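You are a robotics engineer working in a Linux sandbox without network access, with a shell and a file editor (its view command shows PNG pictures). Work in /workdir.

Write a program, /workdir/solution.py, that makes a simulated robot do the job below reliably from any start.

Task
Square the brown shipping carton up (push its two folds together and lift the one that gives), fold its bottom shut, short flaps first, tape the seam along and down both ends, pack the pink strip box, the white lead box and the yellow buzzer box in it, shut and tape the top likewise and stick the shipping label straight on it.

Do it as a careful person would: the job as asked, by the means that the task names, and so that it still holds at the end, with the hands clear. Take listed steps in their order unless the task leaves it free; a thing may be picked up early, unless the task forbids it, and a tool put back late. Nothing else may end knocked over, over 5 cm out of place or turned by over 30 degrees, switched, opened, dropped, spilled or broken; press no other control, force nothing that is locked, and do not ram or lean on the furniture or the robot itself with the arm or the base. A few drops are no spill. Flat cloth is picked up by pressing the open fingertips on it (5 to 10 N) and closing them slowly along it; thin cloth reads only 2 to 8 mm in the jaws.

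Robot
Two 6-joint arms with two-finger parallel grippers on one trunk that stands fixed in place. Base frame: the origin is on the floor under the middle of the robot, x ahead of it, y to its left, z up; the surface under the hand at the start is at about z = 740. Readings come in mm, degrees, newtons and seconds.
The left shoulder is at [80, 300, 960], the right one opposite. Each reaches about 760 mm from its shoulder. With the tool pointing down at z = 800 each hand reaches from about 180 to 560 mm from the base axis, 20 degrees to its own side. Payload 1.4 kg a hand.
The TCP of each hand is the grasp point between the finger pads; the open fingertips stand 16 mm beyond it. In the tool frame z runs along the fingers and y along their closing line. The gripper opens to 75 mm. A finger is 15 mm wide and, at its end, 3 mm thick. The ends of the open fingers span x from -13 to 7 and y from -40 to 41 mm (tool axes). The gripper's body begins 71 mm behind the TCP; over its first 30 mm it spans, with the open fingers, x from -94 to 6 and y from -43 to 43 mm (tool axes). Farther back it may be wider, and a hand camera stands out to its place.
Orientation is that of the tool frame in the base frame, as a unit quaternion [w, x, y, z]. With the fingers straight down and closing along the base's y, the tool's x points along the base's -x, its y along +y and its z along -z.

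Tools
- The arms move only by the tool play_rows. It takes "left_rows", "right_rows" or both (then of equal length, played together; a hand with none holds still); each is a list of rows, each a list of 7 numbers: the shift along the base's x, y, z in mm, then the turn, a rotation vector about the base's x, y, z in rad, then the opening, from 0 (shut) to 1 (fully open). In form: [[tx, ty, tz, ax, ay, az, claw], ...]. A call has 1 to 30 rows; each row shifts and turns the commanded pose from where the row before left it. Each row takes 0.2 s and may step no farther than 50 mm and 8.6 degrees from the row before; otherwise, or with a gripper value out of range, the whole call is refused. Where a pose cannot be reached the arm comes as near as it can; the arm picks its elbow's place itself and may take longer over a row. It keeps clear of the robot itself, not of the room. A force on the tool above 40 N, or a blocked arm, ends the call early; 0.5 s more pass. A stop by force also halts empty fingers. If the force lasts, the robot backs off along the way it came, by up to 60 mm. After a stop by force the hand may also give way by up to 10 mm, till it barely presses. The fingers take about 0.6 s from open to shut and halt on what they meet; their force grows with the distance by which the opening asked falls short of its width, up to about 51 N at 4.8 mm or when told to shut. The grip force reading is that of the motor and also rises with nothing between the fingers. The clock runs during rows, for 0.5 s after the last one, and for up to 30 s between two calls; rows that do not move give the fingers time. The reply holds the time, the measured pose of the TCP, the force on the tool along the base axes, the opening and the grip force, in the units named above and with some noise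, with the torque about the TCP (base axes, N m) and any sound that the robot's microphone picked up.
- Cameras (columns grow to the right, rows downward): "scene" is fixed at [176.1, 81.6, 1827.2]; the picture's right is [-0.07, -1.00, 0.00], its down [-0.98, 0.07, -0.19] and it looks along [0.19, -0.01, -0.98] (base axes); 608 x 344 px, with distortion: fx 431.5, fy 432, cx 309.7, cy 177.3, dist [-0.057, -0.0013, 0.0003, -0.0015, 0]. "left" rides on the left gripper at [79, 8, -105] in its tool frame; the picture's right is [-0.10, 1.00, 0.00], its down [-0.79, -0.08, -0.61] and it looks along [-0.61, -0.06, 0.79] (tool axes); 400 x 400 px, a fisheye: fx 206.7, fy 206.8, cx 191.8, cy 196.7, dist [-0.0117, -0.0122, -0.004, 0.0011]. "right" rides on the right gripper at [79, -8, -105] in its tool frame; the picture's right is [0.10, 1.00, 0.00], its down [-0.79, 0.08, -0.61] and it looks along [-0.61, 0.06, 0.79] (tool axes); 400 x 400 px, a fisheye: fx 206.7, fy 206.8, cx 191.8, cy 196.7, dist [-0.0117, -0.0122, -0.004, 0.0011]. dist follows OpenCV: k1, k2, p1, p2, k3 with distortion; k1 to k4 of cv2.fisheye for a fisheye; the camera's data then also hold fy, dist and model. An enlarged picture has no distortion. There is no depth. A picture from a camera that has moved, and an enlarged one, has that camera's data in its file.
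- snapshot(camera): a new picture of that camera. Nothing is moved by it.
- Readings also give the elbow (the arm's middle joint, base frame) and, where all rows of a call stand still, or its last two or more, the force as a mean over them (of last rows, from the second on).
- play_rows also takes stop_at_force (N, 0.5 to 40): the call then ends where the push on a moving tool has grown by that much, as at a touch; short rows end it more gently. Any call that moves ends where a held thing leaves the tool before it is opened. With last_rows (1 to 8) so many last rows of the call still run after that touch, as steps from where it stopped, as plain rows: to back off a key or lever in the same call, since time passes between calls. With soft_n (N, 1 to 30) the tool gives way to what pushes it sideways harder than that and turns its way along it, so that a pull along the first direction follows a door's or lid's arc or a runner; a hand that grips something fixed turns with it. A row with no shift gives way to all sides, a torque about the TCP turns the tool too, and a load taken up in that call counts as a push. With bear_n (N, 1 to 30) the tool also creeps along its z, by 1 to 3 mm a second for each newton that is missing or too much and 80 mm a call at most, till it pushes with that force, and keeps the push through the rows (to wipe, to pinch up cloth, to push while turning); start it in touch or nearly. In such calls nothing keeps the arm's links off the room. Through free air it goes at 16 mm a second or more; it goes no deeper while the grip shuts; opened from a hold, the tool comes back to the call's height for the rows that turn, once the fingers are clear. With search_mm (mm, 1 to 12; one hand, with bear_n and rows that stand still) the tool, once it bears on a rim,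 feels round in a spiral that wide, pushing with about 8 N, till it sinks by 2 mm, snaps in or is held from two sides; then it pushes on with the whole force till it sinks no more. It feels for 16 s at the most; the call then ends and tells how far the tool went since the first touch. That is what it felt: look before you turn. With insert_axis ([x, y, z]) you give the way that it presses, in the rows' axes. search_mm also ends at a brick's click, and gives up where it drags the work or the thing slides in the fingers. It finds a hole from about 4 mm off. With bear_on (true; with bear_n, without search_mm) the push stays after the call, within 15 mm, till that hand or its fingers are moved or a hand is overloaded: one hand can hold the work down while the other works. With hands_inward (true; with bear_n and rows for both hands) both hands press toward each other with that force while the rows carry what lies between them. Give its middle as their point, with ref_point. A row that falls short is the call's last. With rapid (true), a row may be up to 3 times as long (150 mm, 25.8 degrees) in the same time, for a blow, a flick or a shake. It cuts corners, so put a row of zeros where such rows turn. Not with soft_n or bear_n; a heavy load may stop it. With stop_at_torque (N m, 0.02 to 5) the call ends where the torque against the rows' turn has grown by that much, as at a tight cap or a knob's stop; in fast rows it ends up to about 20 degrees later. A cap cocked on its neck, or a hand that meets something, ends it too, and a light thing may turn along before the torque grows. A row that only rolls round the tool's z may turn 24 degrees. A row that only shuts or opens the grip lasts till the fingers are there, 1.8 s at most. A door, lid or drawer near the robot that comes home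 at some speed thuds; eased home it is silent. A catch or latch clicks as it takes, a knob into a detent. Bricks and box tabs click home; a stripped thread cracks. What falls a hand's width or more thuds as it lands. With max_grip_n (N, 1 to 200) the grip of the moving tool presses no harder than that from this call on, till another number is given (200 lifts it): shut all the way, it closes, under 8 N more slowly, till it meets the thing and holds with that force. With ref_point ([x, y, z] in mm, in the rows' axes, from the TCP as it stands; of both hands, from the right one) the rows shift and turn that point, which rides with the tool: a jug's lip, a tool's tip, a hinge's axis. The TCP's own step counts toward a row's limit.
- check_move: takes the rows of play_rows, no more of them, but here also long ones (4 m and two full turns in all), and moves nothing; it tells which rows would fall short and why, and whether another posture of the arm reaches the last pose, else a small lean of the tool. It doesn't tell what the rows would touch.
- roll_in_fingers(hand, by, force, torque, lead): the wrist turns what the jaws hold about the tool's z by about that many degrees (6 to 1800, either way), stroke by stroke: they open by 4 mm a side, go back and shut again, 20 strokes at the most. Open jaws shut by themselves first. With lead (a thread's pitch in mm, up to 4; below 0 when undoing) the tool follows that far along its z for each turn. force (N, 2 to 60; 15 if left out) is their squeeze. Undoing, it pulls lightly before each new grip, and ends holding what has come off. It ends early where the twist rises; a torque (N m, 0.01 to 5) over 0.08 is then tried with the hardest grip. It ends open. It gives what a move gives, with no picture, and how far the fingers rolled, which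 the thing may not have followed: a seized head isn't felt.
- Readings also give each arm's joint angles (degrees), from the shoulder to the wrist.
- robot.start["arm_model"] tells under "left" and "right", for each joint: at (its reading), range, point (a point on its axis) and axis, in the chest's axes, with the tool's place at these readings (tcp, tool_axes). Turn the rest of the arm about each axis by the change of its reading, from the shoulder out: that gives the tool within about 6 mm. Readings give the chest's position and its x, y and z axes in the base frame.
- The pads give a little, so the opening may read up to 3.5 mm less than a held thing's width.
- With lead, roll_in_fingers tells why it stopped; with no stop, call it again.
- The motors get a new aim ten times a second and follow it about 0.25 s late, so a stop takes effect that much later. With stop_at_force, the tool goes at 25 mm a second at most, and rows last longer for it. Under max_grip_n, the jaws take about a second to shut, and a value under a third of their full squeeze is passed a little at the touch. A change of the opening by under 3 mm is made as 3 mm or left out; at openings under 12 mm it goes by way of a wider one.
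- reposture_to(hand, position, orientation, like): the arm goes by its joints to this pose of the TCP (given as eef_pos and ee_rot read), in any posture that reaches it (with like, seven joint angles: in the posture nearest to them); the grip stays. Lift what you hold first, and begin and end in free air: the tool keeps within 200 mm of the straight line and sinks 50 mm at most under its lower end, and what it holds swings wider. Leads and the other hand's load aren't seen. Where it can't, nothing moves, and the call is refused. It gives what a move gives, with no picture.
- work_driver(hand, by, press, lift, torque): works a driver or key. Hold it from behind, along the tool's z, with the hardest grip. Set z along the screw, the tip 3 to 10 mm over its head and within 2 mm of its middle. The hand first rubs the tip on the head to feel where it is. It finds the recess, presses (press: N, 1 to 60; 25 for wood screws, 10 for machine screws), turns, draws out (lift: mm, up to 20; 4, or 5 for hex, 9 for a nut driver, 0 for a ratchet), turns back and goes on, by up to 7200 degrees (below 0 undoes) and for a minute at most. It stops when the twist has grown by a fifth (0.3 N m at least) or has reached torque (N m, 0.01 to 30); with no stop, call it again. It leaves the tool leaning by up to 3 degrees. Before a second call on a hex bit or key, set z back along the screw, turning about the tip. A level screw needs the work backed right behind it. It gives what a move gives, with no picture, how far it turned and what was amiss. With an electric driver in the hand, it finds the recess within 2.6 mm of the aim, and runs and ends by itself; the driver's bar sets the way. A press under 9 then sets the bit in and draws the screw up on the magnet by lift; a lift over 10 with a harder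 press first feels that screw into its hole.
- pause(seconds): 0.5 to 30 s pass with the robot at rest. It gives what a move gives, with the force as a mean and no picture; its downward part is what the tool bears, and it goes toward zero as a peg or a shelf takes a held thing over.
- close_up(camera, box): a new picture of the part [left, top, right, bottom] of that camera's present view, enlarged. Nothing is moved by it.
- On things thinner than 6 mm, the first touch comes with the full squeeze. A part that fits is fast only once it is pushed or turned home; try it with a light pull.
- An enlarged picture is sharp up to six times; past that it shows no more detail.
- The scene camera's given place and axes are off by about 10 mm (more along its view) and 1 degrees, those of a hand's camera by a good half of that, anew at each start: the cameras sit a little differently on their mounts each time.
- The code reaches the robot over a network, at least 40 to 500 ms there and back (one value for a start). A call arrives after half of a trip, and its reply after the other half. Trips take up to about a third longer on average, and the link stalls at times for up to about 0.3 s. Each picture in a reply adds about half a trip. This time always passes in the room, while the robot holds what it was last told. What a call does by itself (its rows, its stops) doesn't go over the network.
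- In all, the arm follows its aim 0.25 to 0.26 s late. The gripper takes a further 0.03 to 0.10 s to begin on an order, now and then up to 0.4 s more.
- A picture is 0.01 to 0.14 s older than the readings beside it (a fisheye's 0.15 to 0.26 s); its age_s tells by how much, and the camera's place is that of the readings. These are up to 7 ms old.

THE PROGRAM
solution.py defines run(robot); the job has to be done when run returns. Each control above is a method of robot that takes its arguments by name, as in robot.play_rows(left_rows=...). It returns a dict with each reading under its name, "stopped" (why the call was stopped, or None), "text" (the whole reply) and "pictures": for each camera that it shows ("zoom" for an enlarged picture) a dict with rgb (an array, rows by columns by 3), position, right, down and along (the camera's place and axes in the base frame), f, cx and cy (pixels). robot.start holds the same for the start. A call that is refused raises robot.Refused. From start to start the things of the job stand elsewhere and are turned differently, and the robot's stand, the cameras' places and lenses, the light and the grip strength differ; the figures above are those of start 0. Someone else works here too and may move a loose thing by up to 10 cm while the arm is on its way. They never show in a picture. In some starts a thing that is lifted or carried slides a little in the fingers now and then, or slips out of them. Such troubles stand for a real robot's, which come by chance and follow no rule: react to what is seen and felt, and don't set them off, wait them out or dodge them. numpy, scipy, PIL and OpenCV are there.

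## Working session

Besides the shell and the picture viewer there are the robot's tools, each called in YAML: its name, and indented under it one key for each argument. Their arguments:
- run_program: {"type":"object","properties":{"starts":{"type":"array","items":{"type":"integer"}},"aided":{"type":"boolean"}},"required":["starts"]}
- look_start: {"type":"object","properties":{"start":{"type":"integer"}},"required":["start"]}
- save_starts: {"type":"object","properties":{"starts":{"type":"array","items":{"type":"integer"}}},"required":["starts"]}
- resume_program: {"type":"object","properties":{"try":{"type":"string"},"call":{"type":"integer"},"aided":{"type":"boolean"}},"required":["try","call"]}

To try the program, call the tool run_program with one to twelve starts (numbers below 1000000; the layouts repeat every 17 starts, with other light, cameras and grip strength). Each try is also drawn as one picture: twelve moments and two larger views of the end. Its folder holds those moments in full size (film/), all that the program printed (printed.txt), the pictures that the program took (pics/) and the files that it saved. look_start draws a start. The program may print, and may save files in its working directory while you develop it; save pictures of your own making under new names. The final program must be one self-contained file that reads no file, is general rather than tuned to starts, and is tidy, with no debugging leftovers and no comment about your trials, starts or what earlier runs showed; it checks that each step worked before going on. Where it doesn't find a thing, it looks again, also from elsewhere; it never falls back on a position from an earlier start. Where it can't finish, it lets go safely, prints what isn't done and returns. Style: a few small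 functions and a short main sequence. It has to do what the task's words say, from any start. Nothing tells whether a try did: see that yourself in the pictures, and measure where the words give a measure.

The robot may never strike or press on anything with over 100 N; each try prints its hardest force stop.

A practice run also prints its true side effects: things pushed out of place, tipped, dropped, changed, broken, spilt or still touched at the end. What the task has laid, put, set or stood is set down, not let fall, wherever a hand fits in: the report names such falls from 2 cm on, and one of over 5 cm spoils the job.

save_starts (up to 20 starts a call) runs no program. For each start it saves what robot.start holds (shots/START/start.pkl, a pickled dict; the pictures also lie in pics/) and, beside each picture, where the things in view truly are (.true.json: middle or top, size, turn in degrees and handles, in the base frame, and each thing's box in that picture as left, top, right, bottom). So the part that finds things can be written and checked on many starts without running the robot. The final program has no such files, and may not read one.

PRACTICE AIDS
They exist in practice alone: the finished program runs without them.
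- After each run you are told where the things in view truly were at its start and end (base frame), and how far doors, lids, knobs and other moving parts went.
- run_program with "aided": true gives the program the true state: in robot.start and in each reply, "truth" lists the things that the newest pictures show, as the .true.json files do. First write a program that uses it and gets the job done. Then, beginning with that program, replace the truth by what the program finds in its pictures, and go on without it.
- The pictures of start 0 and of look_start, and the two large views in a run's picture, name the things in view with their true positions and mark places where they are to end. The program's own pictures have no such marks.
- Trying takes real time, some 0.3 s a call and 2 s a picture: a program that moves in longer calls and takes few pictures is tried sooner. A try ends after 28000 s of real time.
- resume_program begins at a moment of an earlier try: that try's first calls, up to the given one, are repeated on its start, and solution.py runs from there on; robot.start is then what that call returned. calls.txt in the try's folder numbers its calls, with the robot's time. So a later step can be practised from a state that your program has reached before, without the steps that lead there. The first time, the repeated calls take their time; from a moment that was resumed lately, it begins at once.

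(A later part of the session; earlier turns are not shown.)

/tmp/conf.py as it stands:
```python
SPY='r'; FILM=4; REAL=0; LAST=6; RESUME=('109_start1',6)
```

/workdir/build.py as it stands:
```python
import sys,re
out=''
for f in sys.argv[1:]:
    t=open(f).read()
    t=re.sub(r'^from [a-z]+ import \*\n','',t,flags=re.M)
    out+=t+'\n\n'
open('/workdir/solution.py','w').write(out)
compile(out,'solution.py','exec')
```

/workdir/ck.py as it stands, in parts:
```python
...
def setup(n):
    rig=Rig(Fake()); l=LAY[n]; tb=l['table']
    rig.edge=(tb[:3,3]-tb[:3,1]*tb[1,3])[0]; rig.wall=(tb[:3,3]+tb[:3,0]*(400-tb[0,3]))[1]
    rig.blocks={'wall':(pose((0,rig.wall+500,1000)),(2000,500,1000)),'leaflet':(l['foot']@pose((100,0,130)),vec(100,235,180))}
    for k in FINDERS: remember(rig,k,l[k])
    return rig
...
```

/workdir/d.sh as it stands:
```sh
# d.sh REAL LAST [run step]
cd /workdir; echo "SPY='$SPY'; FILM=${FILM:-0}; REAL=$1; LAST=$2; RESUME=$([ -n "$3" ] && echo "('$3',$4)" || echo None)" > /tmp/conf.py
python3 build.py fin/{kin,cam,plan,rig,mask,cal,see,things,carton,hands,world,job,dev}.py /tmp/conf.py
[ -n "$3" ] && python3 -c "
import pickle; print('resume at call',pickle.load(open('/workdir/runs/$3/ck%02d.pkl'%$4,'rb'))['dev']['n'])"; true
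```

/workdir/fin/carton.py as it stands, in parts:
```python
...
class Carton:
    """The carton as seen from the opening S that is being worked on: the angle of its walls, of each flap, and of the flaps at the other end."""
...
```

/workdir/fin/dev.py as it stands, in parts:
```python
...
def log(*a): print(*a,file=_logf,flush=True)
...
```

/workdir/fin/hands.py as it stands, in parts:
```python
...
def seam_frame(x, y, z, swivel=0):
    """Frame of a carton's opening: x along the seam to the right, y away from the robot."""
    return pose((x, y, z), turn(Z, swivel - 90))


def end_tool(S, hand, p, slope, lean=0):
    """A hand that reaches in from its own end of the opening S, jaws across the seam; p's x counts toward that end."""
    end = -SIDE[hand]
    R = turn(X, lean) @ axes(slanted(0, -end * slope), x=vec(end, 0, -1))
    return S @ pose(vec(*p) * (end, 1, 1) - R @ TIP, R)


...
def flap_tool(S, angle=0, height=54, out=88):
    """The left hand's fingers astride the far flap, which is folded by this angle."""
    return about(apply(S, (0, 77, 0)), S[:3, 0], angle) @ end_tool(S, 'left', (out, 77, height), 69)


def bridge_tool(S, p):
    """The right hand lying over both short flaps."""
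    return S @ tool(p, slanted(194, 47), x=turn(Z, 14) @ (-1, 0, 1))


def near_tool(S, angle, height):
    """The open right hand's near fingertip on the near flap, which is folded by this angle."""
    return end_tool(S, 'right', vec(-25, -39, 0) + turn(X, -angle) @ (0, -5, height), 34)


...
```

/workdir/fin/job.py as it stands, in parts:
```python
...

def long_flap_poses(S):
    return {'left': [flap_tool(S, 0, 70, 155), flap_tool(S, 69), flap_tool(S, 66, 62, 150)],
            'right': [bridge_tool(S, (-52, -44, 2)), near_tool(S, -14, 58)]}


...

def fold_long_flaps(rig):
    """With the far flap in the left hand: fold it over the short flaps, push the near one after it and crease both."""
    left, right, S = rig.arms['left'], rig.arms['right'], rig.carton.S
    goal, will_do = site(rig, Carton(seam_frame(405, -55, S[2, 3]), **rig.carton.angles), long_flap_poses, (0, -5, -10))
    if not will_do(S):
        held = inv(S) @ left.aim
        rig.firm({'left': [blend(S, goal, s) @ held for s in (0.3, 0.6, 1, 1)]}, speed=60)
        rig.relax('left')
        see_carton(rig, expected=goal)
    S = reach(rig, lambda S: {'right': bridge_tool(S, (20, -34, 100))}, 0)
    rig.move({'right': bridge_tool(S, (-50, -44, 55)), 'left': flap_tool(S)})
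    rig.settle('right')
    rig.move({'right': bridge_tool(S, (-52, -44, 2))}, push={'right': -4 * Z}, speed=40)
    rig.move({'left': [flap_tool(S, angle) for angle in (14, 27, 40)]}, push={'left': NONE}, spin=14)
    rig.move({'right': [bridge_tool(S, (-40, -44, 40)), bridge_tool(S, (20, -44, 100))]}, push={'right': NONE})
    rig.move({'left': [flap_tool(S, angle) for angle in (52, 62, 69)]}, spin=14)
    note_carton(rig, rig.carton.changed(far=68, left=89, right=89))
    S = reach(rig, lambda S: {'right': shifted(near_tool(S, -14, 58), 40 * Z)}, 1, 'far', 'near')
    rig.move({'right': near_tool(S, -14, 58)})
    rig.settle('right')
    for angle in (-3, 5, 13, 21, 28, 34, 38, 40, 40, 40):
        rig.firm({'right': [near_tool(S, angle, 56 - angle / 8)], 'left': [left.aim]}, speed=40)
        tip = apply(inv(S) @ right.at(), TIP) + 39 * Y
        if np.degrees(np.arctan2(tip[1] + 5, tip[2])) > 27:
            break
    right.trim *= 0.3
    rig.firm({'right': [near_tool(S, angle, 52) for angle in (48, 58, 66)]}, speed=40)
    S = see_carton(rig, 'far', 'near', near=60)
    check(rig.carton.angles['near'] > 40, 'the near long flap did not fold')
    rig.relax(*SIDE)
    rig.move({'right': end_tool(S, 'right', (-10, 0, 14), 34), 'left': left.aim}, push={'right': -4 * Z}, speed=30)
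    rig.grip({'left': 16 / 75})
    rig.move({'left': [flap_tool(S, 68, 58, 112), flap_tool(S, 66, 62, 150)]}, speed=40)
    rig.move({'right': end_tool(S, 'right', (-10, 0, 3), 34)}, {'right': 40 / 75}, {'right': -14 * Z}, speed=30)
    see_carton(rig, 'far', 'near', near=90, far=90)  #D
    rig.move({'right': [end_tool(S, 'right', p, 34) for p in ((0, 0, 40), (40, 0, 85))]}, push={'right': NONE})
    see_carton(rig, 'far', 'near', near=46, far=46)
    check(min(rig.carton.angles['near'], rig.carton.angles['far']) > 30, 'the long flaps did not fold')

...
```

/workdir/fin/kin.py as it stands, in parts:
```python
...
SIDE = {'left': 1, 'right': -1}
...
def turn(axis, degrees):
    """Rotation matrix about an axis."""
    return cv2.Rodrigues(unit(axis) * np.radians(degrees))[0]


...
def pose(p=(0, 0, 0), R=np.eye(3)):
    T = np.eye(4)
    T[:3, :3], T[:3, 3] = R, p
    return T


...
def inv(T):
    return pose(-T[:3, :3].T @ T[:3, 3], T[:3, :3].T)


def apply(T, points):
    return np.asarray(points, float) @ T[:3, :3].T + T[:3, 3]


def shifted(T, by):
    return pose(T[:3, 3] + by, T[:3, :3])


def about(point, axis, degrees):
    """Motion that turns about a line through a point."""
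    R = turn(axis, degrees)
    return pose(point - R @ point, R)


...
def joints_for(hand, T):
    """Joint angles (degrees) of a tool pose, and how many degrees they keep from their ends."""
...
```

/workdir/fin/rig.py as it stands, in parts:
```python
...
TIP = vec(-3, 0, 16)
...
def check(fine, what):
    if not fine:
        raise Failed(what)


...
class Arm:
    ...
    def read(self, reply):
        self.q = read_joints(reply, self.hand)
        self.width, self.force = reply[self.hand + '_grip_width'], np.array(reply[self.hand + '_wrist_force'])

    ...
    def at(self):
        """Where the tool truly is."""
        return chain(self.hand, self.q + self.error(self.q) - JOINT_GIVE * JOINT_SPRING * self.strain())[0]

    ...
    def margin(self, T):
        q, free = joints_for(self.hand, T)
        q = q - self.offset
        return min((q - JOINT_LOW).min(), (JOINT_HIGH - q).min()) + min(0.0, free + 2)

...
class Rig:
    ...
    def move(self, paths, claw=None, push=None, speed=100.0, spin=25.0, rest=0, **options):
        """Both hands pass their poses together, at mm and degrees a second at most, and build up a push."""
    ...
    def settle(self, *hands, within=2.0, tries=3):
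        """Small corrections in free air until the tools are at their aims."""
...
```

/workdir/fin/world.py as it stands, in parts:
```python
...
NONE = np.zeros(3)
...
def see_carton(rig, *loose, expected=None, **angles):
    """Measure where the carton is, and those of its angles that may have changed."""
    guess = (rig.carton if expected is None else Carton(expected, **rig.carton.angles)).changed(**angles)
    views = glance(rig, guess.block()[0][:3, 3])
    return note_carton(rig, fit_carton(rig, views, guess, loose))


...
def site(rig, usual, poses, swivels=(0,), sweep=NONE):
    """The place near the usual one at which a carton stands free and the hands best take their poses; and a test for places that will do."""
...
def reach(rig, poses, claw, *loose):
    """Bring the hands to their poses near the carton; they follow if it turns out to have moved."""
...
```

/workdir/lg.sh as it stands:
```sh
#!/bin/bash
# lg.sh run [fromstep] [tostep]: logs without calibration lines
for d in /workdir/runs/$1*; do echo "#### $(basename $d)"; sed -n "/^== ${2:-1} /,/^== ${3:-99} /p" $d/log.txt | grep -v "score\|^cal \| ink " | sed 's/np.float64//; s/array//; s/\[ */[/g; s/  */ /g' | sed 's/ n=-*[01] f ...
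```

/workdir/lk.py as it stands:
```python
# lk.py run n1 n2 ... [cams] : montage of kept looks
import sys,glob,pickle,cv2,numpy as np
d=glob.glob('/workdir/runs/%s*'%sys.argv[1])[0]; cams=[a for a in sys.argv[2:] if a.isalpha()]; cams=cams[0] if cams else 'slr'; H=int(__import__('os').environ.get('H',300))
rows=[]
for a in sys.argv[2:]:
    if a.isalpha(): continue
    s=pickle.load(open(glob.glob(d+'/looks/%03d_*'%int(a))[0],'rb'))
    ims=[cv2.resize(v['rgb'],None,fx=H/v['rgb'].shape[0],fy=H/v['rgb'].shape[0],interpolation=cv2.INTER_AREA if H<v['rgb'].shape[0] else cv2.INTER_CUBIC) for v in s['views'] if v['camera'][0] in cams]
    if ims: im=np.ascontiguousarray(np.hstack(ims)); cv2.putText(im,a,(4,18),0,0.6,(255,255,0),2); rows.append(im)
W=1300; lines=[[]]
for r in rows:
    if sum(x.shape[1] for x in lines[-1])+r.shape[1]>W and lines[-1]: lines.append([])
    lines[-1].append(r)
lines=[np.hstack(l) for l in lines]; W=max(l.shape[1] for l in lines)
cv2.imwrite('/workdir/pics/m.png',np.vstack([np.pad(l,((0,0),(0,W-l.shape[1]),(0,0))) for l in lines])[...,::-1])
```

```bash
cd /workdir && W=200 ./lg.sh 110 6 | tail -32
```

```text
 spy 45 [408.5 -55.1 917.9] yaw 0.6 tip 1 w=87 n=-1 f=48 l=85 r=95 L [-88. 36. 41.] [-0. 1. 4.] R [20. -43. 98.] [0. 1. -2.]
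 spy 46 [409.4 -55.3 917.2] yaw 0.2 tip 0 w=87 n=-1 f=59 l=86 r=95 L [-88. 29. 29.] [1. 1. 4.] R [20. -44. 98.] [1. 1. -2.]
 spy 47 [410.4 -55.3 917.2] yaw 0.2 tip 0 w=87 n=-1 f=68 l=87 r=95 L [-88. 25. 19.] [0. 0. 4.] R [20. -45. 99.] [0. -0. -2.]
 spy 48 [410.4 -55.3 917.2] yaw 0.2 tip 0 w=87 n=-1 f=68 l=87 r=92 L [-88. 25. 19.] [-0. 2. 5.] R [17. -22. 124.] [0. -0. -1.]
 spy 49 [410.4 -55.4 917.2] yaw 0.2 tip 0 w=87 n=-1 f=68 l=87 r=91 L [-88. 25. 19.] [-0. 1. 3.] R [8. -10. 164.] [-0. -1. -2.]
 spy 50 [410.5 -55.5 917.2] yaw 0.3 tip 0 w=87 n=-1 f=68 l=87 r=90 L [-88. 25. 18.] [-0. 0. 4.] R [2. -5. 187.] [3. 0. 1.]
 spy 51 [410.5 -55.5 917.2] yaw 0.3 tip 0 w=87 n=-1 f=68 l=87 r=89 L [-88. 25. 19.] [-0. 2. 4.] R [10. -14. 162.] [4. 0. 2.]
 spy 52 [410.5 -55.6 917.2] yaw 0.3 tip 0 w=87 n=-1 f=68 l=87 r=89 L [-88. 25. 19.] [0. 0. 4.] R [20. -14. 147.] [5. 2. 3.]
 spy 53 [410.5 -55.7 917.1] yaw 0.4 tip 0 w=87 n=-1 f=68 l=87 r=89 L [-88. 25. 19.] [1. 1. 3.] R [4. -29. 121.] [-3. -2. -3.]
 spy 54 [410.5 -55.7 917.1] yaw 0.4 tip 0 w=87 n=-1 f=68 l=87 r=89 L [-88. 25. 19.] [-0. 0. 3.] R [-26. -57. 93.] [-4. -2. -3.]
 spy 55 [410.7 -55.7 917.1] yaw 0.4 tip 0 w=87 n=-1 f=68 l=87 r=89 L [-88. 25. 19.] [1. 1. 3.] R [-26. -60. 93.] [-0. -1. -2.]
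 spy 56 [410.7 -55.7 917.1] yaw 0.5 tip 0 w=87 n=-1 f=68 l=87 r=89 L [-88. 25. 19.] [-1. 1. 4.] R [-27. -57. 98.] [-0. 0. -2.]
 spy 57 [410.7 -55.7 917.1] yaw 0.5 tip 0 w=87 n=-1 f=68 l=87 r=89 L [-88. 25. 18.] [-0. 1. 4.] R [-27. -57. 95.] [5. 2. 2.]
 #58 t377 slr [410.6 -55.7 917. ] yaw 0.5 tip 0 w=87 n=-1 f=68 l=87 r=89 | guess off [-0.8 1.4] -1
 spy 59 [410.7 -55.7 916.9] yaw 0.5 tip 0 w=87 n=-1 f=68 l=87 r=89 L [-88. 25. 18.] [-0. 1. 4.] R [-20. -60. 52.] [3. 3. 2.]
 spy 60 [410.7 -55.7 916.9] yaw 0.5 tip 0 w=87 n=-1 f=68 l=87 r=89 L [-88. 25. 18.] [-1. 1. 3.] R [-25. -57. 54.] [0. 0. -2.]
 spy 61 [410.7 -55.7 916.9] yaw 0.5 tip 0 w=87 n=-1 f=68 l=87 r=89 L [-88. 25. 18.] [-1. 0. 3.] R [-26. -57. 57.] [1. 1. -2.]
 spy 62 [410.7 -55.7 916.9] yaw 0.5 tip 0 w=87 n=-1 f=68 l=87 r=89 L [-88. 25. 18.] [1. -1. 3.] R [-25. -57. 57.] [1. 0. -1.]
 spy 63 [410.7 -55.7 916.9] yaw 0.5 tip 0 w=87 n=-1 f=68 l=87 r=89 L [-88. 25. 19.] [0. 1. 4.] R [-23. -47. 54.] [-4. -2. -1.]
 spy 64 [410.9 -55.7 916.9] yaw 0.5 tip 0 w=87 n=-1 f=69 l=87 r=89 L [-88. 25. 18.] [-1. 0. 3.] R [-25. -40. 56.] [-4. -1. -3.]
 spy 65 [411. -55.7 916.9] yaw 0.5 tip 0 w=87 n=1 f=69 l=87 r=89 L [-88. 25. 18.] [1. 1. 3.] R [-26. -37. 56.] [-6. -2. -2.]
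 spy 66 [411.4 -55.7 916.9] yaw 0.7 tip 0 w=87 n=2 f=69 l=87 r=89 L [-88. 25. 18.] [1. 1. 2.] R [-27. -35. 54.] [-6. -2. -2.]
 spy 67 [412.5 -55.3 916.9] yaw 0.8 tip 0 w=87 n=3 f=69 l=87 r=89 L [-88. 24. 18.] [2. 0. 3.] R [-26. -34. 54.] [-7. -2. -1.]
 spy 68 [415.4 -54.3 916.9] yaw 1.7 tip 0 w=87 n=6 f=69 l=87 r=89 L [-88. 25. 18.] [-0. 0. 2.] R [-27. -32. 49.] [-8. -2. 1.]
 spy 69 [419. -51.8 916.9] yaw 2.4 tip 0 w=87 n=8 f=69 l=87 r=89 L [-88. 25. 18.] [2. 0. 1.] R [-26. -30. 50.] [-10. -1. 2.]
 spy 70 [420. -51.3 916.9] yaw 2.4 tip 0 w=88 n=9 f=69 l=88 r=89 L [-88. 25. 18.] [3. 1. 1.] R [-26. -29. 49.] [-7. -2. 3.]
 spy 71 [421.5 -49.8 916.9] yaw 2.7 tip 0 w=88 n=10 f=69 l=88 r=89 L [-87. 25. 18.] [2. -1. 2.] R [-25. -29. 50.] [-7. -2. 4.]
 spy 72 [421.5 -49.8 916.9] yaw 2.7 tip 0 w=88 n=10 f=69 l=88 r=89 L [-88. 25. 18.] [2. -1. 3.] R [-26. -29. 47.] [-9. -2. 3.]
 spy 73 [421.5 -49.7 916.9] yaw 2.8 tip 0 w=88 n=11 f=69 l=88 r=89 L [-88. 25. 18.] [3. -1. 2.] R [-26. -29. 41.] [-10. -1. 4.]
 spy 74 [422.5 -49.3 916.9] yaw 2.9 tip 0 w=88 n=13 f=69 l=88 r=89 L [-88. 25. 18.] [4. -0. 2.] R [-26. -29. 36.] [-12. -1. 7.]
 #75 t396 slr [422.7 -49.3 916.9] yaw 3.0 tip 0 w=88 n=13 f=69 l=88 r=89 legs [1. -2. 0. -1.] | guess off [-12. -6.4] -2
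FAILED the near long flap did not fold call 448
```

```bash
cd /workdir && cat src/e18.py; grep -l "e18\|front2" src/*.py | head; H=330 python3 lk.py 110 66 74 sr
```

```text
def run(robot):
    rig,ex=begin(robot,'047_start0/ck_held'); L,R=rig.arms['left'],rig.arms['right']; S,th=ex['S'],ex['th']
    lt=lambda p:end_tool(S,-1,p,48,finger=38); u=S[:3,0]
    def wall(t,d=100,o=10,h=-20):
        t=np.radians(t); return (-110-d*np.cos(t)-o*np.sin(t),75-d*np.sin(t)+o*np.cos(t),h)
    rig.travel('left',lt(wall(th,o=60,h=40)),1)
    rig.move({'left':lt(wall(th,o=35))}); rig.settle('left')
    rig.move({'left':[lt(wall(t)) for t in np.linspace(th,122,12)],'right':shifted(R.aim,-9*Z)},push={'left':[3*u]*12},speed=60); ctruth(rig,'pushed')
    rig.move({'left':lt((-185,10,10))},push={'left':0*u},speed=70); ctruth(rig,'rest')
    short(rig,'left',S); save(rig,'short1',S=S)
    K,th,T=ctruth(rig,'later')
    if T['c left bottom flap']['now']<45: return
    pinch(rig,'left',S); unpinch(rig,'right',S); K,th,T=ctruth(rig,'handed'); S=mouth(K)
    short(rig,'right',S); K,th,T=ctruth(rig,'later'); S=mouth(K); save(rig,'short2',S=S)
    close_longs(rig,S); save(rig,'shut',S=S)
```

View /workdir/pics/m.png

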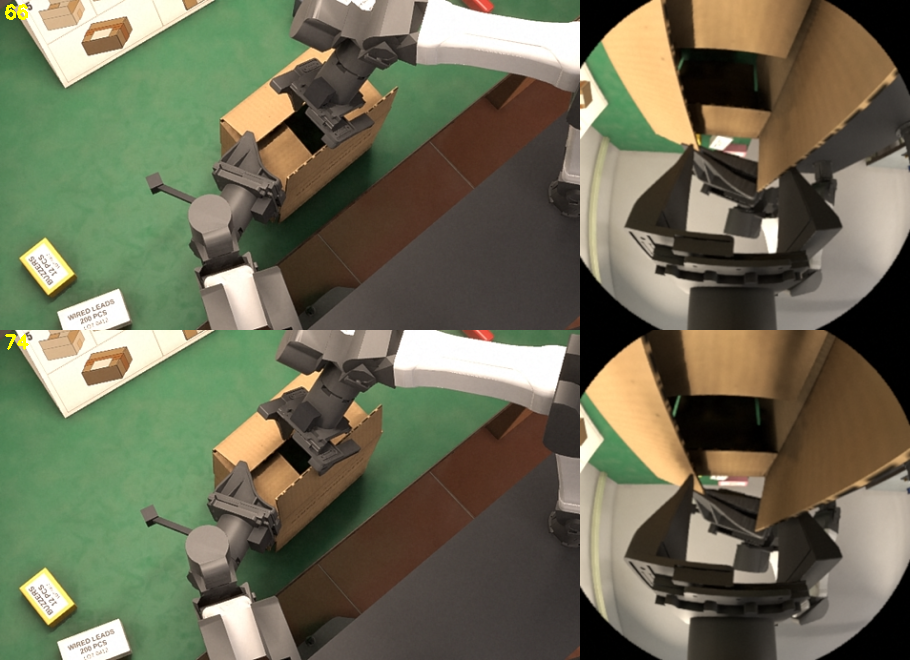

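```bash
cd /workdir && grep -ln "firm(" src/*.py; grep -n "arc(" src/e*.py | cut -c1-330; cat src/fold2.py | cut -c1-260 | head -40
```

```text
src/cage.py
src/e32.py
src/e38.py
src/rig.py
src/tape.py
src/e29.py:3:    rig.travel('right',shifted(arc(S,-14),40*Z),1); ctruth(rig,'above'); rig.move({'right':arc(S,-14)}); rig.settle('right')
src/e29.py:5:        rig.move({'right':arc(S,a,r=55)},speed=35); K,th,T=ctruth(rig,'a %d'%a); log('     tip',apply(inv(mouth(K)),apply(R.at(),(-3,38,16))),apply(inv(mouth(K)),apply(R.at(),(-3,-38,16))),R.force,L.force,T['c left bottom flap']['now'],T['c right bottom flap']['now'])
src/e30.py:3:    rig.travel('right',shifted(arc(S,-14),40*Z),1); rig.move({'right':arc(S,-14)}); rig.settle('right')
src/e30.py:4:    rig.move({'right':[arc(S,a,r=55) for a in (0,15,30,45)]},speed=35); K,th,T=ctruth(rig,'jam'); M=mouth(K)
src/e32.py:4:    rig.travel('right',shifted(arc(S,-14,U,62),40*Z),1); rig.move({'right':arc(S,-14,U,62)}); rig.settle('right')
src/e32.py:6:        rig.firm({'right':[arc(S,a,U,62-a/8)],'left':[L.aim]},speed=40); K,th,T=ctruth(rig,'a%d'%a); log('      R',R.trim,R.at()[:3,3]-R.aim[:3,3],R.force,'L',L.trim,L.at()[:3,3]-L.aim[:3,3])
src/e38.py:17:    rig.travel('right',shifted(arc(S,-14,U,62),40*Z),1); rig.move({'right':arc(S,-14,U,62)}); rig.settle('right')
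src/e38.py:19:        rig.firm({'right':[arc(S,a,U,62-a/8)],'left':[L.aim]},speed=40)
src/exp4.py:15:    def arc(th,F):
src/exp4.py:18:    for th,F in ((7,18),(12,16),(18,13),(25,10),(45,7),(70,5),(90,4),(100,4),(110,4)): arc(th,F)
src/exp4.py:20:    for th,F in ((90,2),(75,2),(60,2),(45,2),(30,1),(20,0),(30,4),(45,5),(70,5),(90,4)): arc(th,F)
src/exp4.py:22:    for th,F in ((75,2),(60,2),(45,2),(30,1),(20,0)): arc(th,F)
def mouth(K,z=918):
    u=unit(K[:3,0]*(1,1,0)); u=u*np.sign(-u[1]); return pose((K[0,3],K[1,3],z),np.column_stack([u,np.cross(Z,u),Z]))
def end_tool(S,side,p,b,lean=0,finger=0):
    """Tool entering the mouth from one end, jaws across the seam, fingertips at p."""
    b=np.radians(b); R=turn(X,lean)@axes(vec(-side*np.sin(b),0,-np.cos(b)),x=vec(side,0,-1))
    return S@pose(vec(*p)-R@TIP-turn(X,lean)@Y*finger,R)
def both(f): return {h:f(-SIDE[h]) for h in SIDE}
SHORT=[(150,40,52,26,15,0),(105,40,52,26,15,4),(85,40,50,26,15,5),(70,38,44,28,15,4),(60,22,24,32,8,3),(56,8,-3,38,3,3),(60,0,-27,42,0,3)]
def short(rig,h,S):
    s=-SIDE[h]; P=[end_tool(S,s,(s*u,w,z),b,lean) for u,w,z,b,lean,f in SHORT]
    F=[-f*(s*S[:3,0]*np.cos(a)+Z*np.sin(a)) for (*_,f),a in zip(SHORT,np.radians([0,0,10,35,65,90,105]))]
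    rig.move({h:P[0]},{h:0},{h:0*Z}); rig.settle(h)
    rig.move({h:P[1:4]},push={h:F[1:4]},speed=20); ctruth(rig,'short')
    rig.move({h:P[4:]},push={h:F[4:]},speed=30); ctruth(rig,'short'); status(rig,'short',[h])
    rig.move({h:[end_tool(S,s,p,42) for p in ((s*75,0,25),(s*150,10,70))]},push={h:0*Z},speed=70); ctruth(rig,'short free')
def fork(rig,S):
    L,R=rig.arms['left'],rig.arms['right']; u=S[:3,0]; b=52
    t=lambda p:end_tool(S,1,p,b)
    rig.move({'right':[t((150,60,70)),t((125,70,45))]},{'right':50/75}); rig.settle('right')
    rig.move({'right':[t((70,72,32)),t((56,74,5))]},push={'right':[0*Z,-2*Z]},speed=50); rig.settle('right'); rig.grip({'right':12/75}); ctruth(rig,'fork')
    unpinch(rig,'left',S)
    rig.move({'left':[end_tool(S,-1,p,45) for p in ((-150,-20,70),(-65,-25,40),(-58,-25,0))]},{'left':0},{'left':[0*Z,0*Z,-2.5*Z]},speed=60); ctruth(rig,'pressed')
    P=R.aim; pivot=apply(S,(0,72,-2))
    rig.move({'right':[about(pivot,u,a)@P for a in (12,25)]},spin=12); rig.grip({'right':0})
    rig.move({'right':[about(pivot,u,a)@P for a in (42,60)]},spin=12); ctruth(rig,'roll'); status(rig,'roll',['right'])
def back(rig,S):
    L,R=rig.arms['left'],rig.arms['right']; u=S[:3,0]; t=lambda p:end_tool(S,-1,p,30)
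    rig.move({'left':[t((-70,-30,40)),t((-60,-15,65)),t((-50,27,55))]},push={'left':0*Z}); rig.settle('left')
    rig.move({'left':t((-50,25,34))},push={'left':-4*Z},speed=30); ctruth(rig,'touch'); status(rig,'touch')
    rig.grip({'right':14/75}); P=R.aim
    rig.move({'right':[shifted(P,-P[:3,2]*d+u*d*.2) for d in (30,95)],'left':[t((-50,24,28)),t((-50,22,6))]},push={'right':0*Z,'left':[-5*Z,-9*Z]},speed=40); ctruth(rig,'out'); status(rig,'out'); shot(rig,'out',at=(380,0,900),size=200)
def front(rig,S):
    L,R=rig.arms['left'],rig.arms['right']; u=S[:3,0]; t=lambda p:end_tool(S,1,p,66)
    rig.swing({'right':t((140,-77,72))},{'right':45/75}); rig.settle('right'); rig.move({'right':t((76,-77,46))},speed=60); rig.settle('right'); rig.grip({'right':0}); ctruth(rig,'pinch')
    P=R.aim; pivot=apply(S,(0,-77,0))
    rig.move({'right':[about(pivot,u,-a)@P for a in (10,20,30,40,50,58)]},push={'right':-2*Z},spin=10); ctruth(rig,'roll'); status(rig,'roll'); shot(rig,'roll',at=(380,0,900),size=200)
def press(rig,S):
    L,R=rig.arms['left'],rig.arms['right']; u=S[:3,0]; t=lambda p:end_tool(S,-1,p,30)
    rig.move({'left':[t((-55,26,35)),t((-70,20,70))]},push={'left':0*Z}); ctruth(rig,'free')
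    rig.move({'left':t((-72,0,66))},{'left':56/75}); rig.settle('left'); rig.move({'left':t((-72,0,38))},push={'left':-7*Z},speed=30); ctruth(rig,'touch'); status(rig,'touch')
```

```bash
cd /workdir && sed -n 8,34p src/e38.py | cut -c1-300; for r in $(grep -l "front2\|a5\b\| a21\|near " runs/0[6-8]*/log.txt 2>/dev/null | head -20); do echo $r; done; sed -n 1,12p src/e32.py | cut -c1-250
```

```text
    rig.move({h:[end_tool(S,-SIDE[h],p,42) for p in ((-SIDE[h]*75,0,25),(-SIDE[h]*150,10,70))] for h in SIDE},push={h:0*Z for h in SIDE},speed=70); return ctruth(rig,'short free')
def run(robot):
    rig,ex=begin(robot,'091_start0/ck_packed'); L,R=rig.arms['left'],rig.arms['right']; G=ex['G']; rig.blocks['gun']=(G,(160,70,32))
    note0=note; globals()['note']=lambda rig,K,th,T:(note0(rig,K,th,T),rig.blocks.update(carton=(K@pose((0,38,0)),(114,91,79))))
    K,th,T=ctruth(rig); S=mouth(K,843)
    K,th,T=shorts(rig,S); S=mouth(K,843); save(rig,'shorts',G=G)
    take_flap(rig,S); W=SF((410,-35),90,843)
    rig.firm({'left':[flap_tool(blend(S,W,s)) for s in (.3,.6,1,1)]},speed=60); K,th,T=ctruth(rig,'dragged'); status(rig,'dragged',['left']); S=mouth(K,843)
    bridge(rig,S); K,th,T=ctruth(rig); S=mouth(K,843); U=-25; t=lambda *p:end_tool(S,1,p,34)
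    rig.travel('right',shifted(arc(S,-14,U,62),40*Z),1); rig.move({'right':arc(S,-14,U,62)}); rig.settle('right')
    for a in (-3,4,11,18,26,35,45,55,64):
        rig.firm({'right':[arc(S,a,U,62-a/8)],'left':[L.aim]},speed=40)
        if a in (11,35,64): K,th,T=ctruth(rig,'a%d'%a)
    shot(rig,'near',at=(380,-30,850),size=200); S=mouth(K,843)
    rig.relax('left','right'); rig.move({'right':t(-10,0,14),'left':L.aim},push={'right':-4*Z},speed=30); ctruth(rig,'cover')
    rig.grip({'left':16/75}); rig.move({'left':[flap_tool(S,70,58,112),flap_tool(S,70,62,150)]},speed=40); K,th,T=ctruth(rig,'out'); S=mouth(K,843)
    rig.move({'right':t(-10,0,3)},push={'right':-9*Z},speed=30); ctruth(rig,'shut')
    rig.move({'right':[t(0,0,40),t(40,0,75)]},push={'right':0*Z}); K,th,T=ctruth(rig,'sprung'); S=mouth(K,843); save(rig,'sprung',G=G)
    S=slide(rig,S,SF((410,-60),140,843),th=th); shot(rig,'turned',at=(400,-50,850),size=220); save(rig,'turned',S=S,G=G)
runs/070_start0/log.txt
runs/081_start0/log.txt
runs/083_start0/log.txt
def run(robot):
    rig,ex=begin(robot,'066_start0/ck_rolled'); S=ex['S']; L,R=rig.arms['left'],rig.arms['right']
    K,th,T=ctruth(rig); S=mouth(K); U=-25; t=lambda *p:end_tool(S,1,p,34)
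    rig.travel('right',shifted(arc(S,-14,U,62),40*Z),1); rig.move({'right':arc(S,-14,U,62)}); rig.settle('right')
    for a in (-3,4,11,18,26,35,45,55,64):
        rig.firm({'right':[arc(S,a,U,62-a/8)],'left':[L.aim]},speed=40); K,th,T=ctruth(rig,'a%d'%a); log('      R',R.trim,R.at()[:3,3]-R.aim[:3,3],R.force,'L',L.trim,L.at()[:3,3]-L.aim[:3,3])
    shot(rig,'near',at=(380,-30,900),size=200); save(rig,'near',S=S)
```

```bash
cd /workdir && cut -c1-200 runs/070_start0/log.txt | head -24; ls -d runs/09[2-5]*; grep -h -A6 "76 \|76$" runs/092*/log.txt | cut -c1-220 | head -20
```

```text
ready gun ([436.0, -307.0, 1020.0], 92.0, 92) mine [ 423.9 -303.7 1010.4] roller [ 413.4 -205.4  897.3] err [ 1.2 -1.  -0.7] F [ 3.6 -1.7 -3. ] [] []
[-27.5 -17.9   6.7]
near gun ([422.0, -284.0, 975.0], 94.0, 92) mine [ 422.2 -285.4  977.1] roller [ 410.9 -180.4  870.2] err [ 1.  -0.   0.2] F [ 0.1  0.8 -1.6] [] []
touch gun ([422.0, -270.0, 980.0], 92.0, 92) mine [ 422.3 -269.8  981.8] roller [ 410.9 -165.4  874.4] err [2.7 0.1 4.4] F [ 3.5 -6.9 -4.6] [] ['heard: rip']
    th=87 bB=90 fB=90 lB=90 lT=-1 rB=90 | c [394.  -41.3 866.3] yaw -83.3 uz -0.00 v [-0.  0. -1.] 
up gun ([415.0, -243.0, 1033.0], 96.0, 93) mine [ 416.3 -243.6 1033. ] roller [ 397.4 -132.7  933.5] err [-10.8  32.8  20.5] F [ 0.2  0.  -6.1] [] ['heard: rip, rip']
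    th=87 bB=90 bT=2 fB=90 lB=90 lT=-1 rB=90 | c [394.  -41.4 866.4] yaw -83.4 uz 0.00 v [-0. -0. -1.] 
edge gun ([413.0, -242.0, 1039.0], 99.0, 90) mine [ 413.8 -241.9 1039.6] roller [ 396.2 -138.6  931.9] err [-10.5  14.    0.9] F [0.2 0.  1.3] [] []
    th=87 bB=90 bT=2 fB=90 lB=90 lT=-1 rB=90 | c [394.  -41.4 866.4] yaw -83.4 uz 0.00 v [-0. -0. -1.] 
top gun ([410.0, -171.0, 1044.0], 93.0, 91) mine [ 411.9 -171.8 1045.7] roller [403.2 -72.5 933.3] err [ 5.9 -1.4  2.3] F [-1.7 -2.6  3.6] [] ['heard: rip, rip']
    th=87 bB=90 fB=90 lB=90 lT=-1 rB=90 | c [394.  -41.3 866.3] yaw -83.3 uz -0.00 v [-0.  0. -1.] 
CHECKPOINT half call 213
lift gun ([399.0, -107.0, 1110.0], 45.0, 91) mine [ 402.1 -109.9 1110.1] roller [397.  -58.1 969.1] err [0.8 3.1 1.1] F [-2.  -2.7 -7.1] [] []
    th=87 bB=90 bT=2 fB=90 lB=90 lT=-1 rB=90 | c [394.  -41.4 866.4] yaw -83.4 uz 0.00 v [-0. -0. -1.] 
runs/092_start0
runs/093_start0
runs/094_start0
runs/095_start0
   76 th=87 bB=90 bT=-1 fB=90 fT=68 lT=89 rB=90 rT=87 | c [398.8 -32.  792.5] yaw -87.1 uz 0.00 v [-0.  0.  1.] 
76 t608 l at [427.1  71.  862. ] err [ 5.7 -0.3 -1.4] 1.1deg F [ 3.  -0.3  4.9] w 2.8
76 t608 r at [353.7 -63.5 953.4] err [-4.  -0.6 -2.7] 0.9deg F [ 0.3  0.9 -2.6] w 0.0
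CHECKPOINT rolled call 496
    th=87 bB=90 bT=-1 fB=90 fT=68 lT=89 rB=90 rT=87 | c [398.8 -32.  792.5] yaw -87.1 uz 0.00 v [-0.  0.  1.] 
   a11 th=87 bB=90 bT=4 fB=90 fT=69 lT=89 rB=90 rT=87 | c [398.5 -31.5 792.5] yaw -86.8 uz 0.00 v [-0.  0.  1.] 
   a35 th=87 bB=90 bT=17 fB=90 fT=70 lT=89 rB=90 rT=88 | c [399.3 -30.2 792.5] yaw -86.5 uz 0.00 v [0. 0. 1.] 
   a64 th=87 bB=90 bT=28 fB=90 fT=69 lT=89 rB=90 rT=88 | c [386.3 -32.5 792.5] yaw -89.1 uz 0.00 v [-0.  0.  1.] 
   cover th=87 bB=90 bT=28 fB=90 fT=70 lT=89 rB=90 rT=88 | c [383.5 -33.2 792.4] yaw -89.4 uz -0.00 v [ 0. -0.  1.] 
```

```bash
cd /workdir && cat ck.py; sed -n 1,40p fin/kin.py
```

```text
import sys
exec(open('/workdir/dry.py').read().split("def one(n)")[0])
def log(*a): print(*a)
def state(run,k):
    s=pickle.load(open(glob.glob('/workdir/runs/%s*/ck%02d.pkl'%(run,k))[0],'rb')); f=Fake(); rig=Rig(f); rig.__dict__.update(s['rig'])
    for h in SIDE: rig.arms[h].__dict__.update(s['arms'][h]); f.T[h]=rig.arms[h].sent; f.w[h]=rig.arms[h].width
    rig.carton=s['carton'] and Carton(s['carton'][0],**s['carton'][1]); return rig
def setup(n):
    rig=Rig(Fake()); l=LAY[n]; tb=l['table']
    rig.edge=(tb[:3,3]-tb[:3,1]*tb[1,3])[0]; rig.wall=(tb[:3,3]+tb[:3,0]*(400-tb[0,3]))[1]
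    rig.blocks={'wall':(pose((0,rig.wall+500,1000)),(2000,500,1000)),'leaflet':(l['foot']@pose((100,0,130)),vec(100,235,180))}
    for k in FINDERS: remember(rig,k,l[k])
    return rig
def why(rig,poses,width=30):
    B={**{'fix%d'%i:b for i,b in enumerate(FIXED)},**{k:b for k,b in rig.blocks.items() if k not in('carton','flat',*BOXES)}}
    for h,P in poses.items():
        for T in P:
            q,m=joints_for(h,T); s=balls(h,q,width); c={k:clearance(s[4:] if k=='fix0' else s,[b]) for k,b in B.items()}; k=min(c,key=c.get)
            print('  ',h,T[:3,3],q,'m%.0f'%m,k,'%.0f'%c[k])
import copy
import itertools
import re
from functools import partial
import numpy as np
import cv2
from scipy.optimize import minimize
from scipy.sparse import coo_matrix
from scipy.sparse.csgraph import connected_components
from scipy.spatial.distance import cdist
from scipy.spatial.transform import Rotation

X, Y, Z = np.eye(3)
SIDE = {'left': 1, 'right': -1}
DOWN = np.diag([-1.0, 1.0, -1.0])
JOINT_LOW = np.array([-140, -88, 16, -88, -88, -118.0])
JOINT_HIGH = np.array([140, 118, 175, 88, 88, 118.0])
WRIST_IN_TOOL = np.array([-44.0, 0.0, -166.3])
UPPER_ARM, FOREARM, FOREARM_BEND, WRIST_LINK = 264.0, 252.25, np.radians(13.77), 74.0


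def vec(*values):
    return np.array(values, float)


def unit(v):
    return np.asarray(v, float) / np.linalg.norm(v)


def units(rows):
    return rows / np.maximum(np.linalg.norm(rows, axis=-1, keepdims=True), 1e-9)


def turn(axis, degrees):
    """Rotation matrix about an axis."""
    return cv2.Rodrigues(unit(axis) * np.radians(degrees))[0]


def rotvec(R):
    return Rotation.from_matrix(R).as_rotvec()
```

```bash
cd /workdir && cat > n1.py <<'E'
exec(open('/workdir/ck.py').read())
rig=setup(1)
def nf(S,a,slope,out=88,h=54,flip=False):
    T=end_tool(S,'right',(out,-77,h),slope)
    if flip: T=T@pose((-6,0,0),turn(Z,180))
    return about(apply(S,(0,-77,0)),S[:3,0],-a)@T
for z in (918,843):
  for x,y,sw in ((405,-55,0),(405,0,0),(440,-20,0),(405,40,0),(405,0,15),(405,0,-15),(405,0,30)):
    S=seam_frame(x,y,z,sw)
    print(z,x,y,sw,'L',[round(rig.arms['left'].margin(flap_tool(S,a))) for a in (0,35,69)],' R',*[(sl,[round(rig.arms['right'].margin(nf(S,a,sl))) for a in (0,35,55,69)]) for sl in (55,69,80)])
S=seam_frame(405,-20,918,0)
for a in (0,35,55,69): print(a,joints_for('right',nf(S,a,69)))
E
python3 n1.py
```

```text
918 405 -55 0 L [23, 33, 24]  R (55, [30, -14, -59, -91]) (69, [19, -8, -46, -70]) (80, [9, -15, -43, -61])
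918 405 0 0 L [20, 26, 25]  R (55, [37, 4, -44, -85]) (69, [22, 15, -13, -51]) (80, [11, 6, 4, -7])
918 440 -20 0 L [21, 27, 29]  R (55, [35, -13, -81, -131]) (69, [20, 3, -45, -83]) (80, [9, 7, -21, -56])
918 405 40 0 L [19, 21, 22]  R (55, [40, 14, -30, -82]) (69, [27, 15, 10, -20]) (80, [17, 9, 5, 2])
918 405 0 15 L [28, 33, 12]  R (55, [16, -60, -132, -164]) (69, [7, -55, -117, -143]) (80, [-34, -65, -93, -114])
918 405 0 -15 L [-46, 12, 13]  R (55, [43, 27, 18, 0]) (69, [29, 20, 11, 6]) (80, [18, 19, 14, 11])
918 405 0 30 L [42, 22, 7]  R (55, [-24, -139, -189, -218]) (69, [-55, -143, -180, -201]) (80, [-88, -151, -175, -188])
843 405 -55 0 L [23, 33, 3]  R (55, [34, 6, -34, -71]) (69, [19, 9, -22, -51]) (80, [9, 5, -20, -42])
843 405 0 0 L [20, 26, 4]  R (55, [37, 19, -18, -65]) (69, [22, 15, 5, -31]) (80, [11, 6, 4, 3])
843 440 -20 0 L [21, 27, 11]  R (55, [35, 7, -49, -113]) (69, [20, 16, -21, -64]) (80, [9, 7, 0, -38])
843 405 40 0 L [19, 21, 9]  R (55, [40, 26, -4, -59]) (69, [27, 15, 10, 0]) (80, [17, 9, 5, 2])
843 405 0 15 L [28, 26, -28]  R (55, [24, -28, -108, -147]) (69, [8, -28, -81, -127]) (80, [-34, -42, -73, -101])
843 405 0 -15 L [1, 12, 13]  R (55, [30, 27, 18, 12]) (69, [18, 20, 11, 6]) (80, [10, 19, 14, 11])
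843 405 0 30 L [33, 14, -47]  R (55, [-3, -110, -168, -203]) (69, [-41, -118, -161, -188]) (80, [-81, -130, -159, -176])
0 (array([  8.,  -3., 125.,  39.,  68., -69.]), np.float64(20.325611414162097))
35 (array([  6.,  28.,  93.,  79.,  72., -75.]), np.float64(8.731967301620259))
55 (array([  5.,  47.,  76., 103.,  73., -80.]), np.float64(-14.818473649611732))
69 (array([  5.,  59.,  65., 119.,  74., -84.]), np.float64(-30.774728499087814))
```

```bash
cd /workdir && cat > n1.py <<'E'
exec(open('/workdir/ck.py').read())
rig=setup(1)
def ft(S,h,a,slope,out=88,r=58):
    s=SIDE[h]; return about(apply(S,(0,77*s,0)),S[:3,0],s*a)@end_tool(S,h,(out,77*s,r),slope)
M=lambda h,P:round(min(rig.arms[h].margin(T) for T in P))
for z in (918,843):
  res=[]
  for x,y,sw in itertools.product((360,380,400,420,440),range(-40,61,20),(0,-4,-8,-12,-16)):
    S=seam_frame(x,y,z,sw)
    L=max((M('left',[ft(S,'left',a,sl,o) for a in (0,35,69) for o in (88,145)]),sl) for sl in (62,69,76))
    R=max((M('right',[ft(S,'right',a,sl,o) for a in (0,35,66) for o in (88,145)]),sl) for sl in (62,69,76))
    B=M('right',[bridge_tool(S,(-52,-44,2)),bridge_tool(S,(-50,-44,55))]); N=M('right',[near_tool(S,30,58),shifted(near_tool(S,30,58),30*Z),end_tool(S,'right',(-10,0,3),34)])
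    res.append((min(L[0],R[0],B,N),x,y,sw,L,R,B,N))
  for r in sorted(res,reverse=True)[:12]: print(z,r)
E
python3 n1.py
```

```text
918 (-11, 380, 60, 0, (2, 62), (-6, 76), -11, 24)
918 (-13, 400, 40, -4, (-8, 62), (0, 76), -13, 25)
918 (-15, 400, 0, -8, (-9, 62), (-15, 76), -12, 29)
918 (-15, 360, 60, 0, (4, 62), (1, 76), -15, 27)
918 (-15, 360, 20, -4, (8, 62), (-12, 76), -15, 31)
918 (-16, 380, 0, -8, (0, 62), (-10, 76), -16, 31)
918 (-17, 400, 60, 0, (-1, 62), (-17, 76), -7, 20)
918 (-17, 380, 40, -4, (-1, 62), (4, 76), -17, 28)
918 (-18, 420, 40, -4, (-18, 62), (-8, 76), -9, 21)
918 (-18, 380, 20, -4, (5, 62), (-18, 76), -11, 28)
918 (-19, 400, 60, -4, (-19, 62), (4, 76), -18, 23)
918 (-19, 360, -40, -12, (5, 62), (-19, 76), -18, 35)
843 (-5, 440, 40, -4, (2, 62), (1, 76), -5, 36)
843 (-5, 440, 0, -8, (-2, 62), (-4, 76), -5, 41)
843 (-7, 420, 60, 0, (12, 62), (-7, 76), -3, 36)
843 (-7, 420, -40, -12, (1, 62), (-7, 76), -7, 46)
843 (-7, 400, 60, 0, (8, 62), (2, 76), -7, 39)
843 (-7, 400, 20, -4, (10, 62), (-3, 76), -7, 43)
843 (-7, 380, 40, 0, (3, 69), (-7, 76), -5, 43)
843 (-8, 420, 0, -8, (6, 62), (0, 76), -8, 43)
843 (-9, 420, 40, -4, (7, 62), (4, 76), -9, 40)
843 (-9, 360, 0, -4, (2, 76), (-5, 76), -9, 48)
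843 (-10, 440, 60, -4, (-6, 62), (4, 76), -10, 35)
843 (-10, 400, -20, -8, (13, 69), (-10, 76), -6, 46)
```

```bash
cd /workdir && python3 - <<'E'
p='/workdir/fin/job.py'; s=open(p).read()
a=s.index("    S = reach(rig, lambda S: {'right': shifted(near_tool(S, -14, 58), 40 * Z)}, 1, 'far', 'near')"); b=s.index("    rig.move({'right': end_tool(S, 'right', (-10, 0, 14), 34), 'left': left.aim}")
s=s[:a]+"    S = push_near_flap(rig)\n"+s[b:]
s=s.replace('''def fold_long_flaps(rig):''','''def push_near_flap(rig):
    """Push the near flap round its crease, as hard as it needs, while the left hand holds against it."""
    left, right = rig.arms['left'], rig.arms['right']
    S = reach(rig, lambda S: {'right': shifted(near_tool(S, -14, 60), 40 * Z)}, 1, 'far', 'near')
    rig.move({'right': near_tool(S, -14, 60)})
    rig.settle('right')
    rig.move({'right': near_tool(S, 0, 60)}, speed=40)
    held, angle, force = inv(left.at()) @ S, 0, 6
    left.point = apply(held, (-20, 25, 19))
    for _ in range(20):
        across, down = force * np.cos(np.radians(angle)), force * np.sin(np.radians(angle)) + 1.5
        rig.move({'right': near_tool(S, angle + 8, 60), 'left': left.aim}, push={'right': across * S[:3, 1] - down * Z, 'left': (2 - across) * S[:3, 1]}, speed=40)
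        tip = apply(inv(left.at() @ held) @ right.at(), TIP) + 39 * Y
        reached = np.degrees(np.arctan2(tip[1] + 5, tip[2]))
        log('    near', '%.0f %.0f' % (reached, force), tip)  #D
        angle, force = max(angle, reached), np.clip(force + 0.25 * (angle + 7 - reached), 4, 16)
        if angle > 58:
            break
    rig.move({'left': left.aim}, push={'left': NONE})
    left.point = TIP
    S = see_carton(rig, 'far', 'near', near=60)
    check(rig.carton.angles['near'] > 40, 'the near long flap did not fold')
    return S


def fold_long_flaps(rig):''')
s=s.replace("long_flap_poses(S):\n    return {'left': [flap_tool(S, 0, 70, 155), flap_tool(S, 69), flap_tool(S, 66, 62, 150)],\n            'right': [bridge_tool(S, (-52, -44, 2)), near_tool(S, -14, 58)]}","long_flap_poses(S):\n    return {'left': [flap_tool(S, 0, 70, 155), flap_tool(S, 69), flap_tool(S, 66, 62, 150)],\n            'right': [bridge_tool(S, (-52, -44, 2)), near_tool(S, -14, 60)]}")
s=s.replace("    left, right, S = rig.arms['left'], rig.arms['right'], rig.carton.S\n    goal, will_do = site(rig, Carton(seam_frame(405","    left, S = rig.arms['left'], rig.carton.S\n    goal, will_do = site(rig, Carton(seam_frame(405")
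open(p,'w').write(s)
E
FILM=0 SPY=r bash d.sh 0 7 109_start1 6
```

```text
resume at call 270
```

resume_program:
  try: "109_start1"
  call: 270
  aided: true

```text
start 1: the program ran to its end; ended at 560 s after 204 calls; force stops 1, the hardest at 40 N; side effects: none; picture: runs/111_start1/film.png
truly, at the start (base frame, mm): pink strip box middle [407.0, 228.0, 758.0], turned -69.0 degrees; brown shipping carton inside top [370.0, 24.0, 818.0], turned -85.0 degrees; white lead box middle [398.0, 392.0, 759.0], turned -108.0 degrees; yellow buzzer box middle [522.0, 283.0, 757.0], turned -89.0 degrees; shipping label middle [536.0, -283.0, 815.0], turned -85.0 degrees; brown shipping carton back bottom flap middle [338.0, -129.0, 751.0], turned to 0.0 degrees (shut 90.0, open 0.0); brown shipping carton left bottom flap middle [327.0, 56.0, 748.0], turned to 0.0 degrees (shut 90.0, open 0.0); brown shipping carton left wall middle [412.0, 63.0, 748.0], turned to 2.0 degrees (shut 90.0, open 0.0); brown shipping carton front bottom flap middle [326.0, 21.0, 742.0], turned to 0.0 degrees (shut 90.0, open 0.0); brown shipping carton back wall middle [426.0, -122.0, 751.0], turned to 178.0 degrees (shut 90.0, open 0.0); brown shipping carton left top flap middle [496.0, 69.0, 748.0], turned to 0.0 degrees (shut 90.0, open 0.0); brown shipping carton front top flap middle [503.0, 35.0, 742.0], turned to 0.0 degrees (shut 90.0, open 0.0); brown shipping carton back top flap middle [515.0, -115.0, 751.0], turned to 0.0 degrees (shut 90.0, open 0.0); label feeder middle [562.0, -281.0, 777.0], turned -85.0 degrees
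truly, at the end (base frame, mm): brown shipping carton middle [315.0, -128.0, 866.0], turned -41.0 degrees; pink strip box middle [351.0, 491.0, 758.0], turned 0.0 degrees; brown shipping carton inside top [366.0, -70.0, 911.0], turned -41.0 degrees; white lead box middle [398.0, 392.0, 759.0], turned -108.0 degrees; yellow buzzer box middle [512.0, 403.0, 757.0], turned 1.0 degrees; shipping label middle [536.0, -283.0, 815.0], turned -85.0 degrees; red tape gun middle [544.0, -468.0, 769.0], turned 40.0 degrees; label feeder middle [562.0, -281.0, 777.0], turned -85.0 degrees; brown shipping carton right wall middle [452.0, -147.0, 866.0], turned to 87.4 degrees (shut 90.0, open 0.0); brown shipping carton right top flap middle [452.0, -147.0, 782.0], turned to 0.0 degrees (shut 90.0, open 0.0); brown shipping carton left wall middle [285.0, 2.0, 866.0], turned to 87.4 degrees (shut 90.0, open 0.0); brown shipping carton left bottom flap middle [312.0, -25.0, 913.0], turned to 90.0 degrees (shut 90.0, open 0.0); brown shipping carton right bottom flap middle [425.0, -120.0, 913.0], turned to 90.0 degrees (shut 90.0, open 0.0); brown shipping carton back bottom flap middle [396.0, -46.0, 917.0], turned to 90.3 degrees (shut 90.0, open 0.0); brown shipping carton front top flap middle [316.0, -127.0, 778.0], turned to 0.9 degrees (shut 90.0, open 0.0); brown shipping carton back wall middle [422.0, -17.0, 866.0], turned to 92.6 degrees (shut 90.0, open 0.0)
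truly, parts that move: brown shipping carton back bottom flap turns from 90 (shut) to 0 (open) degrees: 0 at the start, -1.6 to 90.3 on the way, 90.3 at the end; brown shipping carton left bottom flap turns from 90 (shut) to 0 (open) degrees: 0 at the start, 0 to 91.5 on the way, 90 at the end; brown shipping carton left wall turns from 90 (shut) to 0 (open) degrees: 2 at the start, 2 to 89.8 on the way, 87.4 at the end; brown shipping carton front bottom flap turns from 90 (shut) to 0 (open) degrees: 0 at the start, -1.5 to 90.3 on the way, 90.2 at the end; brown shipping carton back wall turns from 90 (shut) to 0 (open) degrees: 178 at the start, 90.2 to 178 on the way, 92.6 at the end; brown shipping carton left top flap turns from 90 (shut) to 0 (open) degrees: 0 at the start, -0.8 to 0 on the way, -0.7 at the end; brown shipping carton front top flap turns from 90 (shut) to 0 (open) degrees: 0 at the start, -1.7 to 2.6 on the way, 0.9 at the end; brown shipping carton back top flap turns from 90 (shut) to 0 (open) degrees: 0 at the start, -1 to 2.4 on the way, 1.7 at the end
```

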